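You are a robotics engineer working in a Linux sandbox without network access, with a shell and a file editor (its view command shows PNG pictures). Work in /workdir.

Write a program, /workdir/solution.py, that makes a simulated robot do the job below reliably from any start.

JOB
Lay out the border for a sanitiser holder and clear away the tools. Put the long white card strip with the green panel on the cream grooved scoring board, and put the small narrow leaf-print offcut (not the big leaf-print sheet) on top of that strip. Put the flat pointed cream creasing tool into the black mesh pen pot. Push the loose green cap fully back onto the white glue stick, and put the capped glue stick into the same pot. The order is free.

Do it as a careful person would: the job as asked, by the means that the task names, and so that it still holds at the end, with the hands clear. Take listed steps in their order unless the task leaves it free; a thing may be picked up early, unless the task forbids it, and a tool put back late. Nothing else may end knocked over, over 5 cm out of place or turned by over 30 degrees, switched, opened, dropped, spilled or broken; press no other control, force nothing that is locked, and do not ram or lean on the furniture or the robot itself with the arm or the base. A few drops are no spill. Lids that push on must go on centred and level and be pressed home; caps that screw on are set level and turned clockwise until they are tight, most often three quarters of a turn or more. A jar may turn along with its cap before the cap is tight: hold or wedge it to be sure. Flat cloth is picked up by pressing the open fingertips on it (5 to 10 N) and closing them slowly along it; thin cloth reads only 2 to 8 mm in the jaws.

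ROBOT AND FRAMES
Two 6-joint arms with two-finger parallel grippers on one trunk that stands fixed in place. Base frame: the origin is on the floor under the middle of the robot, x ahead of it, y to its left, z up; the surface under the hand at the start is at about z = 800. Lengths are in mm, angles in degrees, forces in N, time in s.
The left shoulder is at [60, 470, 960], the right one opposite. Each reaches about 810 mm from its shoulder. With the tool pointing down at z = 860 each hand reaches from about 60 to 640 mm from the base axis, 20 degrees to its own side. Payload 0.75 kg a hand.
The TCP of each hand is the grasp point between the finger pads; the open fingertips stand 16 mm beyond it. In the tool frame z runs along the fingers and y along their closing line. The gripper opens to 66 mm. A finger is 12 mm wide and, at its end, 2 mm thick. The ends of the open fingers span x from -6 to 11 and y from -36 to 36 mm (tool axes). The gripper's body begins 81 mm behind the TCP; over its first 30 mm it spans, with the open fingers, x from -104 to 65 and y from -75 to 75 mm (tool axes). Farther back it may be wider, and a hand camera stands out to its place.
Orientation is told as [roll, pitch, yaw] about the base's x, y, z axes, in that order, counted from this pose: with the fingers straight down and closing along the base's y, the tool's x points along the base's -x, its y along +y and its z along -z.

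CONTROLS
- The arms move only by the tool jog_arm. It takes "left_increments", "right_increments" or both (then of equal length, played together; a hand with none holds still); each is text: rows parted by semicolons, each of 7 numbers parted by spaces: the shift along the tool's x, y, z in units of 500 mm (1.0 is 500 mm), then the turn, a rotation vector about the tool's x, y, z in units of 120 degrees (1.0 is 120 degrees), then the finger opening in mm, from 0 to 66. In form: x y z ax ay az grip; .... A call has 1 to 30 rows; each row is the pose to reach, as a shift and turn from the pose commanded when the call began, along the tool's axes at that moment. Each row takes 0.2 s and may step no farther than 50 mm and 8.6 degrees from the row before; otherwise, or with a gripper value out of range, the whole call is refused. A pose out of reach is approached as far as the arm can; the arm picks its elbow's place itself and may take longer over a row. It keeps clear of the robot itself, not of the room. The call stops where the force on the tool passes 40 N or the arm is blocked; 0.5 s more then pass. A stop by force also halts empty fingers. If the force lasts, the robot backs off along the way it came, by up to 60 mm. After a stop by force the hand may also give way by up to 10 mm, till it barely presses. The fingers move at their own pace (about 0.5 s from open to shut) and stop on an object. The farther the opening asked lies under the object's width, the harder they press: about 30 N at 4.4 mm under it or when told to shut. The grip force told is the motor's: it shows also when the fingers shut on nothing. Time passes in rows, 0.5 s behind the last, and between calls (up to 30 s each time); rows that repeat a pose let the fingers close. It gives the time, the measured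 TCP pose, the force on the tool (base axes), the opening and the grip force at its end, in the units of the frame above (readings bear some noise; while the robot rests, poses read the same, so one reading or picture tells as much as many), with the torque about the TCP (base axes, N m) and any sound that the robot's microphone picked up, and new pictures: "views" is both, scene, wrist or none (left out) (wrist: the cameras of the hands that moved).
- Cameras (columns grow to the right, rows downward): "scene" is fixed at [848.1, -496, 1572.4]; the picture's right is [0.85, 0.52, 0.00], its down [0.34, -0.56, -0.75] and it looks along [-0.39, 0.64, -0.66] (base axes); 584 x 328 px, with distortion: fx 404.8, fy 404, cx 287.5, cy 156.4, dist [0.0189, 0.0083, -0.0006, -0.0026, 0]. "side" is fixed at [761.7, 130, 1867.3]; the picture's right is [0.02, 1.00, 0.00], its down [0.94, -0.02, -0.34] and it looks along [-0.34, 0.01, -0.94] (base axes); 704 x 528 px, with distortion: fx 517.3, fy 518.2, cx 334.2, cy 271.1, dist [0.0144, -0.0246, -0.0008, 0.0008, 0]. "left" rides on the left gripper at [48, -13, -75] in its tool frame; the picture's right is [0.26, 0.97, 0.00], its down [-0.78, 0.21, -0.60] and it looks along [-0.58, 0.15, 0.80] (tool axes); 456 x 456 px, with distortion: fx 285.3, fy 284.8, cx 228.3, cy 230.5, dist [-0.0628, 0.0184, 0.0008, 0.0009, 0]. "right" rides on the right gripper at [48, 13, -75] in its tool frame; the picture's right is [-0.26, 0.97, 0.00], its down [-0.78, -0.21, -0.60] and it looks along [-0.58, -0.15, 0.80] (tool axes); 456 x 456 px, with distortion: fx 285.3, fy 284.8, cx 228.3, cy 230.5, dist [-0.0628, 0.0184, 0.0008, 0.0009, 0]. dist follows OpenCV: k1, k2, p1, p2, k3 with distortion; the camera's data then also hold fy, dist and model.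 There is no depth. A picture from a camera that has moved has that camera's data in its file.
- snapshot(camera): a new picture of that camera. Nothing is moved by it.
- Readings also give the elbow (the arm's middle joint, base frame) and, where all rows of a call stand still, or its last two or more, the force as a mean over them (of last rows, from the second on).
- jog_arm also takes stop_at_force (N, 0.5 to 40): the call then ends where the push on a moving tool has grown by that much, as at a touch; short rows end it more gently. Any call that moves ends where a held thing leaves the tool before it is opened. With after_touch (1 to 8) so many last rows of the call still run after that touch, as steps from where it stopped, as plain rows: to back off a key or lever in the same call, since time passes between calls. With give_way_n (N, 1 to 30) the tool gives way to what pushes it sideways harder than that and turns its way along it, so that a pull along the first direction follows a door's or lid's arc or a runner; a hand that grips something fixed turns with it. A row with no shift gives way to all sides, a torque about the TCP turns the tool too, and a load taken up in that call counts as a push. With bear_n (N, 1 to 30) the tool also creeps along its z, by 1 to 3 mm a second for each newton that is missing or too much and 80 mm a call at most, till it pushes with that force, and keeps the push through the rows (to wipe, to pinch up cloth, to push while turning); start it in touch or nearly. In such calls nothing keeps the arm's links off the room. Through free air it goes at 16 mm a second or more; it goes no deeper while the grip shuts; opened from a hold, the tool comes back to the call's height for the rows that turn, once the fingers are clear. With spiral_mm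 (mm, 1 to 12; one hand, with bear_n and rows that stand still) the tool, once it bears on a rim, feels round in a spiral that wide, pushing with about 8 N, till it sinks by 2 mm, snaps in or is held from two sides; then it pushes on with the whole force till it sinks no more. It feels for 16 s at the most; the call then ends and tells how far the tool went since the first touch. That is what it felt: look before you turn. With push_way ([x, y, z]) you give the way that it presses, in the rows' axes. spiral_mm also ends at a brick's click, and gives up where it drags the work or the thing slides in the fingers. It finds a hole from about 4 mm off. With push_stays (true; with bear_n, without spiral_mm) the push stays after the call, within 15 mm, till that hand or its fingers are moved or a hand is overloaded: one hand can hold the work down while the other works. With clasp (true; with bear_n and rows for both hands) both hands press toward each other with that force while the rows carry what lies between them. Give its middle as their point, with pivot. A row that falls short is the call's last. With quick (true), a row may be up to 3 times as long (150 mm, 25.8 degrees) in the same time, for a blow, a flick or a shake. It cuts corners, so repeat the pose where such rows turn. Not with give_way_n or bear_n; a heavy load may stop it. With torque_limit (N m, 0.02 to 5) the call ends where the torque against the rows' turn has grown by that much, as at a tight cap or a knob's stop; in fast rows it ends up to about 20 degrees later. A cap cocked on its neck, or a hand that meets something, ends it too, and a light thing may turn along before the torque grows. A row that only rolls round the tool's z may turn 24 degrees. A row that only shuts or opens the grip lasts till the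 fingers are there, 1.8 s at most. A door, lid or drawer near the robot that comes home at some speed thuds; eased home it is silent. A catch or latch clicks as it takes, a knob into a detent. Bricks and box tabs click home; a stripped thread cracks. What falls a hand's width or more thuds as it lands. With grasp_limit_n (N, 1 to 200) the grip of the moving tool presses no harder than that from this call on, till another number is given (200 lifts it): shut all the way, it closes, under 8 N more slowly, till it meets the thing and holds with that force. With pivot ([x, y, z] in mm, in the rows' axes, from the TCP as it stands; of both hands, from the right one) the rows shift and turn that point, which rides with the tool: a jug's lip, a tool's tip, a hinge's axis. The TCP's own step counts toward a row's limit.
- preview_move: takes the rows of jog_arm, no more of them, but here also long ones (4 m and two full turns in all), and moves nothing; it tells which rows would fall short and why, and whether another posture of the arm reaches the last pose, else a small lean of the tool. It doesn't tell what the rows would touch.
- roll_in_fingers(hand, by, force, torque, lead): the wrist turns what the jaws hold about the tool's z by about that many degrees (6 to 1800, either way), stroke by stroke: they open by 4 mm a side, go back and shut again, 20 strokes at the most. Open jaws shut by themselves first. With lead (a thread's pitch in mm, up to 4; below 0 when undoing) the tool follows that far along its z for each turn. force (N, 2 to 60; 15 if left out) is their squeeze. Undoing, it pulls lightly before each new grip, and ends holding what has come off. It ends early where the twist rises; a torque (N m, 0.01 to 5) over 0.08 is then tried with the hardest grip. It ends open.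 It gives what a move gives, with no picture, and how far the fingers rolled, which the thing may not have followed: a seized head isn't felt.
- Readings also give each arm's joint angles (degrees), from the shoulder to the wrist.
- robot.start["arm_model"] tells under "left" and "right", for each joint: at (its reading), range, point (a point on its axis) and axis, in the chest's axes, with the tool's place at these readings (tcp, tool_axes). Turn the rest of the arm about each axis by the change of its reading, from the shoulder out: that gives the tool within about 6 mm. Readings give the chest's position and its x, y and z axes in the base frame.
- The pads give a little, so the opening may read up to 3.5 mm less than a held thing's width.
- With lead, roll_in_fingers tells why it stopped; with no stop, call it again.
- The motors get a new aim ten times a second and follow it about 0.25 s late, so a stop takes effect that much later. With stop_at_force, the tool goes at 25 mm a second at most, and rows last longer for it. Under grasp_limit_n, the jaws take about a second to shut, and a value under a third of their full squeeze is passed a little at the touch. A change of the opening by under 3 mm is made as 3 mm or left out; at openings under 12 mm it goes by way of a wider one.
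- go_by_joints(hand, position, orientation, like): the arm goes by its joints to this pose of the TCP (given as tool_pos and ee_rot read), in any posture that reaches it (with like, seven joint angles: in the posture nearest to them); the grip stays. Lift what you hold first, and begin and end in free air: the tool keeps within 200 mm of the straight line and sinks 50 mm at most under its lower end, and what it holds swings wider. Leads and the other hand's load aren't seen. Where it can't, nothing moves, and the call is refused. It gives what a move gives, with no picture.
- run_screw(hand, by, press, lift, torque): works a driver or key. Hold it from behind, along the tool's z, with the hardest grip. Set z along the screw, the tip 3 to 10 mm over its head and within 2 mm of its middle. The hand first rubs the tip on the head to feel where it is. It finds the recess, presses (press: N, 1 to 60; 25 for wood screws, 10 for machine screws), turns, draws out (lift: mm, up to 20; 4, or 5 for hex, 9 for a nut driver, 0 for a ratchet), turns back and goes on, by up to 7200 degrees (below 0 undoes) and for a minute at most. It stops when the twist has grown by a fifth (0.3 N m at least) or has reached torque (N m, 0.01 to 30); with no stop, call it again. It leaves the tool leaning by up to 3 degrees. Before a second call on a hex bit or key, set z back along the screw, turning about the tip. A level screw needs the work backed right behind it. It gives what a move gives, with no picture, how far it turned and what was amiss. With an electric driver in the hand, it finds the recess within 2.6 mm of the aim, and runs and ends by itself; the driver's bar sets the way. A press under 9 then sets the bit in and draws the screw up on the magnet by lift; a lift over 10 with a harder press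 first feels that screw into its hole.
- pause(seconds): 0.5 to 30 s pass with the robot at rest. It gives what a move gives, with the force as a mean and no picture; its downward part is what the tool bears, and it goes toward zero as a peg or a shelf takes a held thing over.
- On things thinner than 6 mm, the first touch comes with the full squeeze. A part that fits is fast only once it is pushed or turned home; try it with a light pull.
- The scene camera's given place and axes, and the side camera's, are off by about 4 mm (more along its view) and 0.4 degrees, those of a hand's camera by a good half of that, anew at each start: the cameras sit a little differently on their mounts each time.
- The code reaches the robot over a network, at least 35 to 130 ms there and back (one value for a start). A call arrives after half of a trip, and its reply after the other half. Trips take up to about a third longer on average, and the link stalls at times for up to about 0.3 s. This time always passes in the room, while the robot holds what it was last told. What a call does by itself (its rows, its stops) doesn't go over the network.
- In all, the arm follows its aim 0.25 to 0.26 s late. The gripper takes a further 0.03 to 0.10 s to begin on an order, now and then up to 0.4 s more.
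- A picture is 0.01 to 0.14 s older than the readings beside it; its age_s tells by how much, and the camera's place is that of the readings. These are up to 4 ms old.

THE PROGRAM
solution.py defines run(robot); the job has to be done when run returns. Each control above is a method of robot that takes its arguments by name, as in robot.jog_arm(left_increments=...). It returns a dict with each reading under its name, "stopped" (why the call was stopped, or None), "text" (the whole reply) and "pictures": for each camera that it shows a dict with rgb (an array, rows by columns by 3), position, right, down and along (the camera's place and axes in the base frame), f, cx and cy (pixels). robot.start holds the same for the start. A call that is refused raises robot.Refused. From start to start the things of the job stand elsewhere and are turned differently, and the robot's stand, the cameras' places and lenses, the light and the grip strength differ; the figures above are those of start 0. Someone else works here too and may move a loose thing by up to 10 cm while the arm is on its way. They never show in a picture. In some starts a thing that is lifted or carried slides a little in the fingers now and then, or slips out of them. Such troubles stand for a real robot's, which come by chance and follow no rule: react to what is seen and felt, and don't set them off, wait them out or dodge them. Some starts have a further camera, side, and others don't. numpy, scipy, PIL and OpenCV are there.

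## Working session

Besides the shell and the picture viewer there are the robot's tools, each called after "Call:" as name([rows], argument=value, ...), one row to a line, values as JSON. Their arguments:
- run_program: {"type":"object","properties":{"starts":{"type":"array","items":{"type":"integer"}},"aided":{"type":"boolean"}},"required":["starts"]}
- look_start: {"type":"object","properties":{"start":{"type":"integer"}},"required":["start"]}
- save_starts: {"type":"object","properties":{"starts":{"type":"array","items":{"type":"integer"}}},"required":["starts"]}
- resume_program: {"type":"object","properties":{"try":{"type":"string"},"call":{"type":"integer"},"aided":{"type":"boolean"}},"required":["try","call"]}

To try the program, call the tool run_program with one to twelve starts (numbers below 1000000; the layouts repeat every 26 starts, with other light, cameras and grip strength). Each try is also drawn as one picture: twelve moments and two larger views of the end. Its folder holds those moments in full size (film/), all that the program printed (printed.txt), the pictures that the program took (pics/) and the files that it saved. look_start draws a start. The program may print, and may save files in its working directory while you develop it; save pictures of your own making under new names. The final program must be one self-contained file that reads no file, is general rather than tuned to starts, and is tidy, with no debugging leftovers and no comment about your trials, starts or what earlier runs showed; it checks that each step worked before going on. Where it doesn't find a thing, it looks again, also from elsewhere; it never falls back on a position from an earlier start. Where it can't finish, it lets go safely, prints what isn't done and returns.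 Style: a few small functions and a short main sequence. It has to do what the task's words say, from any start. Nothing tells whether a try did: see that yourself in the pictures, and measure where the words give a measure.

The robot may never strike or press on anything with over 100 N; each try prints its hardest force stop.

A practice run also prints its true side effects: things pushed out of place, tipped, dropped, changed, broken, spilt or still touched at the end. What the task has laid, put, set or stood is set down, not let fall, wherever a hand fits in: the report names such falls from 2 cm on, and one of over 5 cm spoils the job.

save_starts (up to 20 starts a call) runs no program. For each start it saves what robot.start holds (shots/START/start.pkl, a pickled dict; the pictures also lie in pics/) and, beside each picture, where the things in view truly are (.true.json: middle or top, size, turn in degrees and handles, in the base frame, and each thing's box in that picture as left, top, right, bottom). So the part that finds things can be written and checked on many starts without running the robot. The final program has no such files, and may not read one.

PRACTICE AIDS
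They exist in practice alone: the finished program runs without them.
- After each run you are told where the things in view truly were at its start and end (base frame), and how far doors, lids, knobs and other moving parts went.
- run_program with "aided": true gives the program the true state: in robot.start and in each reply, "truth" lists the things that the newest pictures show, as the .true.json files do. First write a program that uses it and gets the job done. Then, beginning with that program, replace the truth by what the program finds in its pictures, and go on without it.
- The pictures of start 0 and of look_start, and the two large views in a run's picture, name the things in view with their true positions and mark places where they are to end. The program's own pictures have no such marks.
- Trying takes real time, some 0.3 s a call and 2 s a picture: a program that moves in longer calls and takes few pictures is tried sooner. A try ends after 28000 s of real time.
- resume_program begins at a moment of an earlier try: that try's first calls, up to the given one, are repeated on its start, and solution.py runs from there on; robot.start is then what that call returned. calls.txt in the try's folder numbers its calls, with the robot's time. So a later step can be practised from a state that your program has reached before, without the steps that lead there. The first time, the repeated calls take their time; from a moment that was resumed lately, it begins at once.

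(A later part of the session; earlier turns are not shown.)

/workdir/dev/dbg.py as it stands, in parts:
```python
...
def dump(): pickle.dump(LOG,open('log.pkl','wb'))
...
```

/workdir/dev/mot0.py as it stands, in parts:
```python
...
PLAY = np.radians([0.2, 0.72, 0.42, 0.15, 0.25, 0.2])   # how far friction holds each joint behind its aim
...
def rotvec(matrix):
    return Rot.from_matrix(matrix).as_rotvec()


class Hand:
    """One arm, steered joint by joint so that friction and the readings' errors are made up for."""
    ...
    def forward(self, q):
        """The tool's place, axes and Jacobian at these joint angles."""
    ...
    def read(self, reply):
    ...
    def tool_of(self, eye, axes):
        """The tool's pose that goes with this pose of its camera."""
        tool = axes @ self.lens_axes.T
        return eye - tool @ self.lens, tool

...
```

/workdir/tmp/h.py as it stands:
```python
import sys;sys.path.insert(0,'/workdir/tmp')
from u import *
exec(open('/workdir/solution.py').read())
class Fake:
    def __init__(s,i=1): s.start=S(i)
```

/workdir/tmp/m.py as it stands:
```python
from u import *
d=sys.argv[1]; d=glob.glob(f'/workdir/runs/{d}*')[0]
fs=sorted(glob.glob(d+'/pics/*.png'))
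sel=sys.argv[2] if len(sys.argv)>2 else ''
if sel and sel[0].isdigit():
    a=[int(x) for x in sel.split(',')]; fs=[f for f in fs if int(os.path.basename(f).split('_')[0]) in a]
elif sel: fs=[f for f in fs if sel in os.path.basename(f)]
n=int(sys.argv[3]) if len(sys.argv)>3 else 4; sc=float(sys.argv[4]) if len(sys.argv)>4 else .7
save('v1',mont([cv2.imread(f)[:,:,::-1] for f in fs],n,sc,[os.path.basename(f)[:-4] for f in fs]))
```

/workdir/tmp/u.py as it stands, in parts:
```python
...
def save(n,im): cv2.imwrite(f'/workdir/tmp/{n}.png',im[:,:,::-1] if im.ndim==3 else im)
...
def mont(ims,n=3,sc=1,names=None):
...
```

View /workdir/runs/012_start1/film.png

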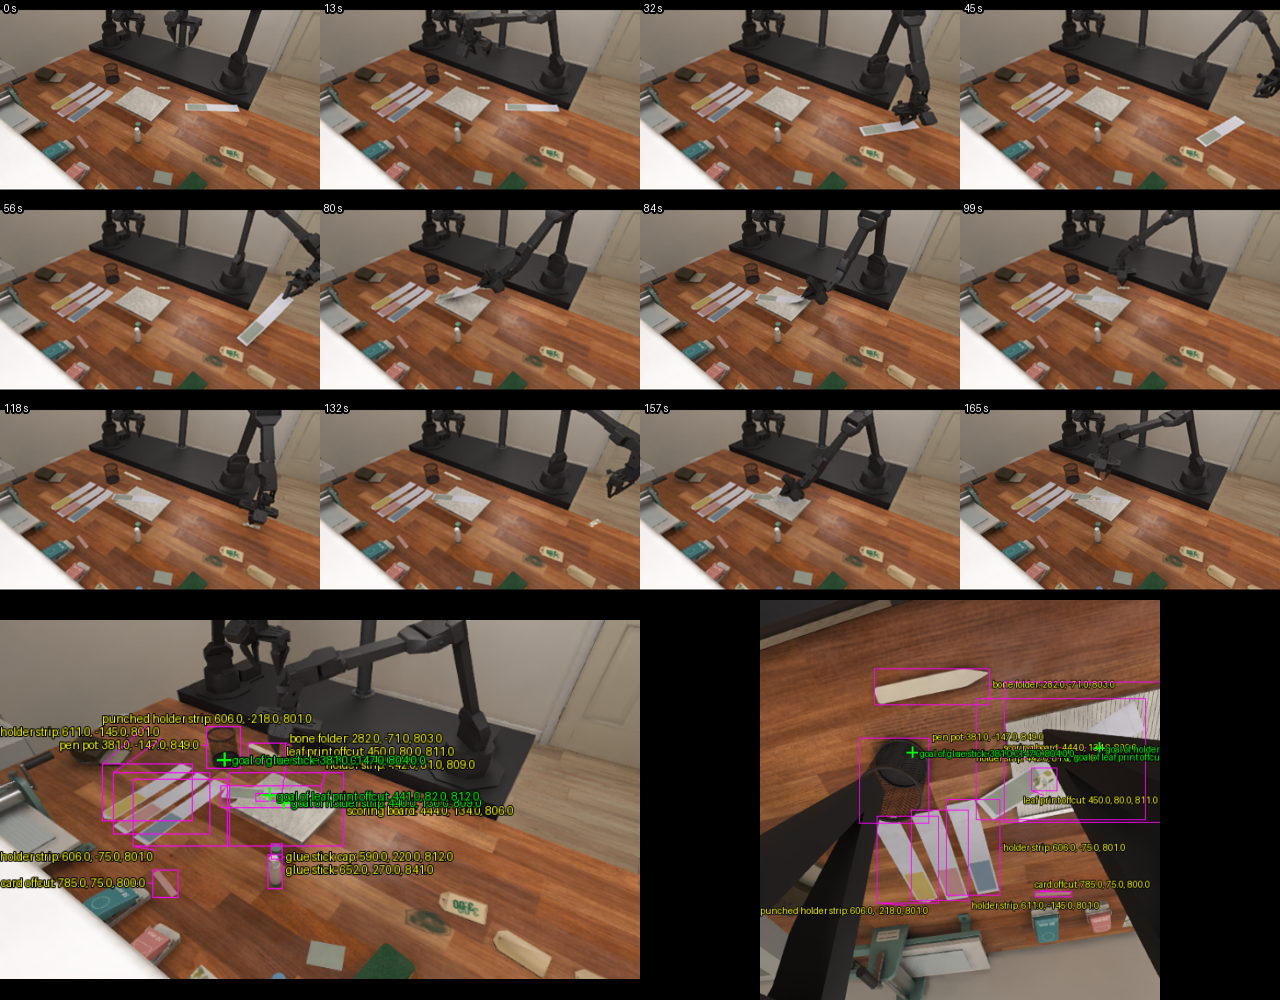

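```bash
cd /workdir
cd tmp; python3 m.py 012_start1 left 6 0.52
```

```text
(no output)
```

View /workdir/tmp/v1.png

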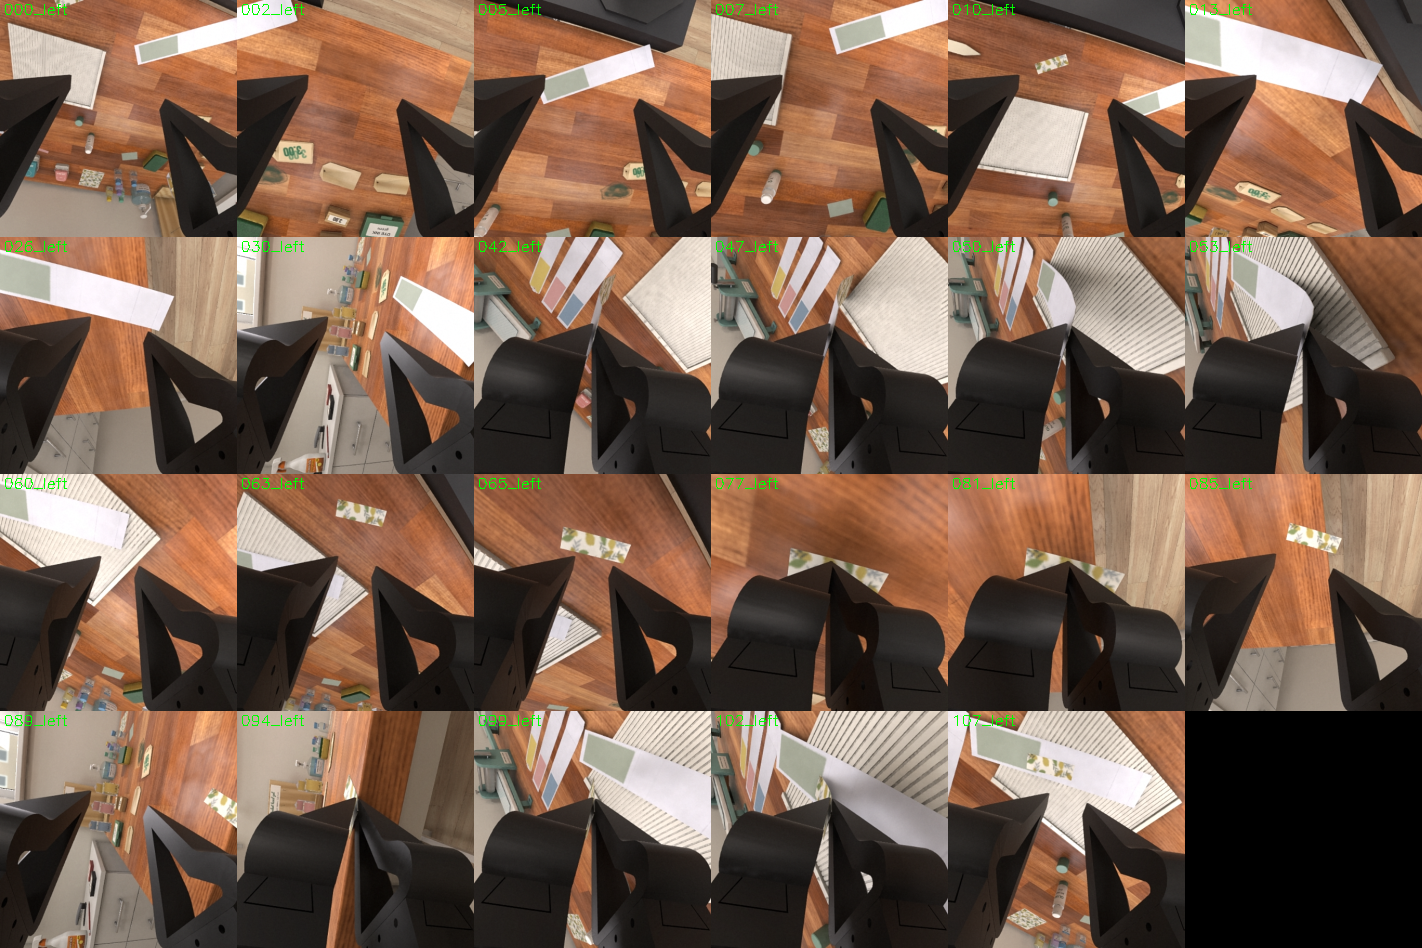

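```bash
cd /workdir; cat > tmp/c1.py <<'E'
exec(open('/workdir/tmp/h.py').read())
L=Hand(Fake(2),'left');L.mount=np.array([-0.85,-1.3,1.])
D=[d for t,d in pickle.load(open('/workdir/runs/012_start2/log.pkl','rb')) if t=='fix']
def skew(v): return np.array([[0,-v[2],v[1]],[v[2],0,-v[0]],[-v[1],v[0],0]])
rows=[]
for d in D:
    p,R=L.tool_of(d['eye'],d['axes']);p=p-R@L.mount
    p0,R0,J=L.forward(d['q']);e=np.r_[p-p0,rotvec(R@R0.T)]
    rows.append((d,p0,R0,J,e))
    print(np.degrees(d['q']).round(0),e[:3].round(1),np.degrees(e[3:]).round(2),'bias',np.degrees(np.linalg.solve(J,e)))
pickle.dump(rows,open('/workdir/tmp/cal.pkl','wb'))
E
python3 tmp/c1.py; python3 - <<'E'
import pickle
for t,r in pickle.load(open('/workdir/runs/012_start1/log.pkl','rb'))[-14:]:
    r=r['reply'] if t=='play' else r
    print(t,r.get('time_s'),[o['centre'] for o in r['truth'] if o['name']=='holder strip'][:1],r.get('left_contact_force'))
E
```

```text
[-10. -24. 145.   1.  61.  15.] [ 5.2 -2.3 -0.5] [-0.12 -1.62  4.89] bias [ 0.4  -0.19  0.23  0.63 -1.71  4.94]
[-51.  -5. 122.   0.  65.   9.] [ 4.6  0.7 -1.3] [ 0.72 -1.41  4.81] bias [ 0.02 -0.19  0.45  0.94 -1.7   4.41]
[-104.   23.  115.   53.  109.  -62.] [ 1.1  2.  -4.7] [-3.78  2.15  2.23] bias [-0.29  0.23  0.68  0.76 -1.43  4.14]
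[-99.   6. 112.  42. 100. -46.] [ 0.4  3.3 -3.7] [-2.66  1.16  4.07] bias [-0.45  0.15  0.71  0.94 -1.47  4.04]
[-42. -10.  95.  12.  91.  18.] [ 3.7  2.  -0.8] [-0.58 -1.26  4.81] bias [-0.38 -0.28  0.64  0.91 -1.85  4.25]
[23. -7. 97.  6. 74. 63.] [ 3.2 -3.2  0.2] [-1.75 -0.45  4.62] bias [ 0.26 -0.18  0.45  0.04 -1.85  4.92]
[43. 29. 50. 11. 75. 62.] [ 2.1 -3.2  0. ] [-1.94  1.01  4.33] bias [ 0.13 -0.39  1.08 -0.01 -2.17  4.62]
[ 34.   5. 106.  41.  36.  27.] [4.4 1.  0.5] [-1.61  1.84  4.61] bias [ 0.02 -0.18  0.51  0.16 -2.02  4.68]
[ 22.   1. 132.  85.  35. -29.] [ 3.8  4.5 -2.4] [-0.55  2.9   4.51] bias [ 0.01 -0.22  0.46  0.77 -2.02  4.24]
[ 53.  11. 103.  -2.  68.  79.] [ 2.4 -4.2 -1.8] [-1.06 -1.03  4.74] bias [ 0.13  0.15  0.13 -0.09 -1.6   4.95]
[52.  8. 92.  1. 82. 17.] [ 1.3 -5.8 -2.2] [-1.16 -0.82  4.67] bias [ 0.26  0.12  0.24  0.23 -1.83  4.88]
[25. 27. 73.  0. 62. -5.] [ 1.4 -4.3  0.6] [-2.3  -0.66  4.41] bias [ 0.24 -0.43  0.93  0.32 -2.11  4.81]
[26. 14. 91. -2. 32. -3.] [-0.3 -3.3  2.4] [-3.83 -0.01  3.31] bias [ 0.3  -0.46  0.94  0.   -2.07  5.02]
[16. 31. 57. -0. 64. -3.] [ 1.  -4.2  1.2] [-2.92 -0.96  3.98] bias [ 0.29 -0.83  1.71  0.22 -2.57  4.88]
[  8.  -0. 106.  -6.  46.   6.] [ 2.1 -3.9  1.7] [-2.89 -1.59  3.92] bias [ 0.32 -0.4   0.64  0.25 -1.88  4.96]
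[ 6. 18. 78.  0. 86.  1.] [ 3.7 -4.  -0.6] [-0.58 -1.56  4.65] bias [ 0.21 -0.29  0.53  0.56 -1.85  4.8 ]
[ 7. 17. 79. -0. 86. 72.] [ 3.8 -2.6 -0.7] [-0.25 -1.54  4.65] bias [ 0.18 -0.23  0.45  0.22 -1.74  4.82]
[  6.  17.  77.  -0.  87. -68.] [ 2.5 -4.  -0.5] [-0.81 -1.25  4.65] bias [ 0.15 -0.34  0.58  0.76 -1.56  4.74]
[57. 24. 78. -2. 71. -3.] [-0.3 -5.  -2.3] [-1.86 -0.27  4.51] bias [ 0.29 -0.12  0.77  0.12 -2.17  4.91]
[ 6. 15. 94.  3. 93.  0.] [ 4.1 -3.7 -2.4] [ 1.   -1.4   4.61] bias [ 0.14 -0.08  0.22  0.69 -1.72  4.77]
[-1. 14. 95. -1. 92. -6.] [ 4.2 -3.7 -2.3] [ 1.1  -1.61  4.49] bias [ 0.21 -0.16  0.28  0.75 -1.68  4.81]
[ 7. 14. 96.  2. 92.  2.] [ 4.  -3.6 -2.5] [ 0.93 -1.59  4.57] bias [ 0.13 -0.11  0.26  0.67 -1.76  4.75]
play 141.8 [[442.0, 89.0, 810.0]] [-4.1, 11.3, -11.7]
play 143.6 [[442.0, 89.0, 810.0]] [-5.6, 7.0, -4.3]
 None [[442.0, 89.0, 810.0]] None
play 145.8 [[442.0, 89.0, 810.0]] [-2.1, 10.8, -11.7]
play 148.3 [[442.0, 89.0, 810.0]] [-1.0, 1.9, -7.9]
play 152.6 [[442.0, 89.0, 810.0]] [-10.6, 7.3, 2.3]
 None [[442.0, 89.0, 810.0]] None
play 156.5 [[442.0, 83.0, 809.0]] [-9.4, 6.0, 6.9]
 None [[442.0, 82.0, 809.0]] None
play 159.2 [[442.0, 81.0, 809.0]] [-2.1, 1.7, -0.3]
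play 161.3 [[442.0, 81.0, 809.0]] [-11.7, 11.7, 1.0]
play 163.1 [[442.0, 81.0, 809.0]] [13.3, -11.7, -4.4]
play 164.8 [[442.0, 81.0, 809.0]] [-0.5, 2.2, -8.5]
 None [[442.0, 81.0, 809.0]] None
```

```bash
cd /workdir; cat > tmp/c2.py <<'E'
exec(open('/workdir/tmp/h.py').read())
L=Hand(Fake(2),'left')
rows=pickle.load(open('/workdir/tmp/cal.pkl','rb'))
def skew(v): return np.array([[0,-v[2],v[1]],[v[2],0,-v[0]],[-v[1],v[0],0]])
I=np.eye(3);Z=np.zeros((3,3));r=np.radians
def feats(d,p,R,J,use):
    F={'off':(J,r(3)),'base_t':(np.r_[I,Z],4),'base_r':(np.r_[-skew(p-[400,300,800]),I],r(.4)),'tool_t':(np.r_[R,Z],1.5),'tool_r':(np.r_[Z,R],r(.4)),
       'grav':(J*J[2]/300,r(.5)),'gain':(J*d['q'],r(.3)),'lash':(J*np.clip(d['lead']/PLAY,-1,1),r(.1)),'sin':(np.c_[J*np.sin(d['q']),J*np.cos(d['q'])],r(.4)),
       'glash':(J*np.tanh(J[2]/10),r(.2))}
    return np.concatenate([F[k][0]*F[k][1] for k in use],1)
W=np.r_[[1/.5]*3,[1/r(.1)]*3]
def test(use,n=None):
    A=[feats(*x[:4],use) for x in rows];E=[x[4] for x in rows];out=[]
    for i in range(3,len(rows)):
        idx=[j for j in range(len(rows)) if j!=i] if n is None else list(range(i))
        w=[W*(5 if (n and j==i-1) else 1) for j in idx]
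        a=np.concatenate([A[j]*x[:,None] for j,x in zip(idx,w)]);b=np.concatenate([E[j]*x for j,x in zip(idx,w)])
        th=np.linalg.solve(a.T@a+np.eye(a.shape[1]),a.T@b);m=E[i]-A[i]@th
        out.append([np.linalg.norm(m[:3]),np.degrees(np.linalg.norm(m[3:]))])
    out=np.array(out);print(use,'LOO' if n is None else 'seq',out.mean(0).round(2),out.max(0).round(2));return th
b=['off','base_t','base_r','tool_t','tool_r']
for use in (['off'],b,b+['grav'],b+['gain'],b+['lash'],b+['sin'],b+['glash'],b+['grav','lash'],b+['grav','sin','lash']):
    test(use);th=test(use,1)
print(test(b+['grav','lash']).reshape(-1,3))
E
python3 tmp/c2.py
```

```text
['off'] LOO [1.64 0.35] [2.55 0.9 ]
['off'] seq [1.53 0.32] [2.45 0.75]
['off', 'base_t', 'base_r', 'tool_t', 'tool_r'] LOO [0.7  0.07] [1.65 0.18]
['off', 'base_t', 'base_r', 'tool_t', 'tool_r'] seq [0.86 0.08] [1.51 0.2 ]
['off', 'base_t', 'base_r', 'tool_t', 'tool_r', 'grav'] LOO [0.67 0.08] [1.5  0.18]
['off', 'base_t', 'base_r', 'tool_t', 'tool_r', 'grav'] seq [0.8  0.09] [1.37 0.2 ]
['off', 'base_t', 'base_r', 'tool_t', 'tool_r', 'gain'] LOO [0.52 0.08] [1.17 0.21]
['off', 'base_t', 'base_r', 'tool_t', 'tool_r', 'gain'] seq [0.66 0.11] [1.28 0.21]
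['off', 'base_t', 'base_r', 'tool_t', 'tool_r', 'lash'] LOO [0.7  0.08] [1.59 0.19]
['off', 'base_t', 'base_r', 'tool_t', 'tool_r', 'lash'] seq [0.84 0.1 ] [1.39 0.26]
['off', 'base_t', 'base_r', 'tool_t', 'tool_r', 'sin'] LOO [0.52 0.08] [1.2  0.21]
['off', 'base_t', 'base_r', 'tool_t', 'tool_r', 'sin'] seq [0.68 0.11] [1.5  0.22]
['off', 'base_t', 'base_r', 'tool_t', 'tool_r', 'glash'] LOO [0.7  0.07] [1.65 0.19]
['off', 'base_t', 'base_r', 'tool_t', 'tool_r', 'glash'] seq [0.85 0.08] [1.49 0.2 ]
['off', 'base_t', 'base_r', 'tool_t', 'tool_r', 'grav', 'lash'] LOO [0.67 0.09] [1.49 0.18]
['off', 'base_t', 'base_r', 'tool_t', 'tool_r', 'grav', 'lash'] seq [0.83 0.11] [1.31 0.27]
['off', 'base_t', 'base_r', 'tool_t', 'tool_r', 'grav', 'sin', 'lash'] LOO [0.54 0.09] [1.18 0.19]
['off', 'base_t', 'base_r', 'tool_t', 'tool_r', 'grav', 'sin', 'lash'] seq [0.75 0.13] [1.65 0.24]
['off', 'base_t', 'base_r', 'tool_t', 'tool_r', 'grav', 'lash'] LOO [0.67 0.09] [1.49 0.18]
[[-0.02 -0.    0.19]
 [ 0.18 -0.53  1.48]
 [ 0.31 -0.17  0.05]
 [ 0.08 -1.09  0.01]
 [-0.69 -0.73 -1.47]
 [ 0.24 -0.69 -0.2 ]
 [ 0.   -0.19  0.13]
 [-0.1  -0.01  0.  ]
 [-0.06 -0.06 -0.4 ]
 [-0.08 -0.1  -0.09]]
```

```bash
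cd /workdir
ls runs/012_start2/pics | grep png | tr '\n' ' '; cd tmp; python3 - <<'E'
from u import *
fs=sorted(glob.glob('/workdir/runs/012_start2/pics/*left.png'))
save('v1',mont([cv2.imread(fs[i])[:,:,::-1] for i in (16,17,18,19,20,3)],3,1,[16,17,18,19,20,3]))
E
```

```text
000_left.png 000_right.png 000_scene.png 000_side.png 002_left.png 005_left.png 007_left.png 009_left.png 012_left.png 014_left.png 017_left.png 019_left.png 022_left.png 024_left.png 027_left.png 029_left.png 032_left.png 034_left.png 037_left.png 039_left.png 042_left.png 044_left.png 047_left.png 049_left.png 052_left.png 055_left.png 058_left.png 060_left.png 063_left.png 065_left.png 
```

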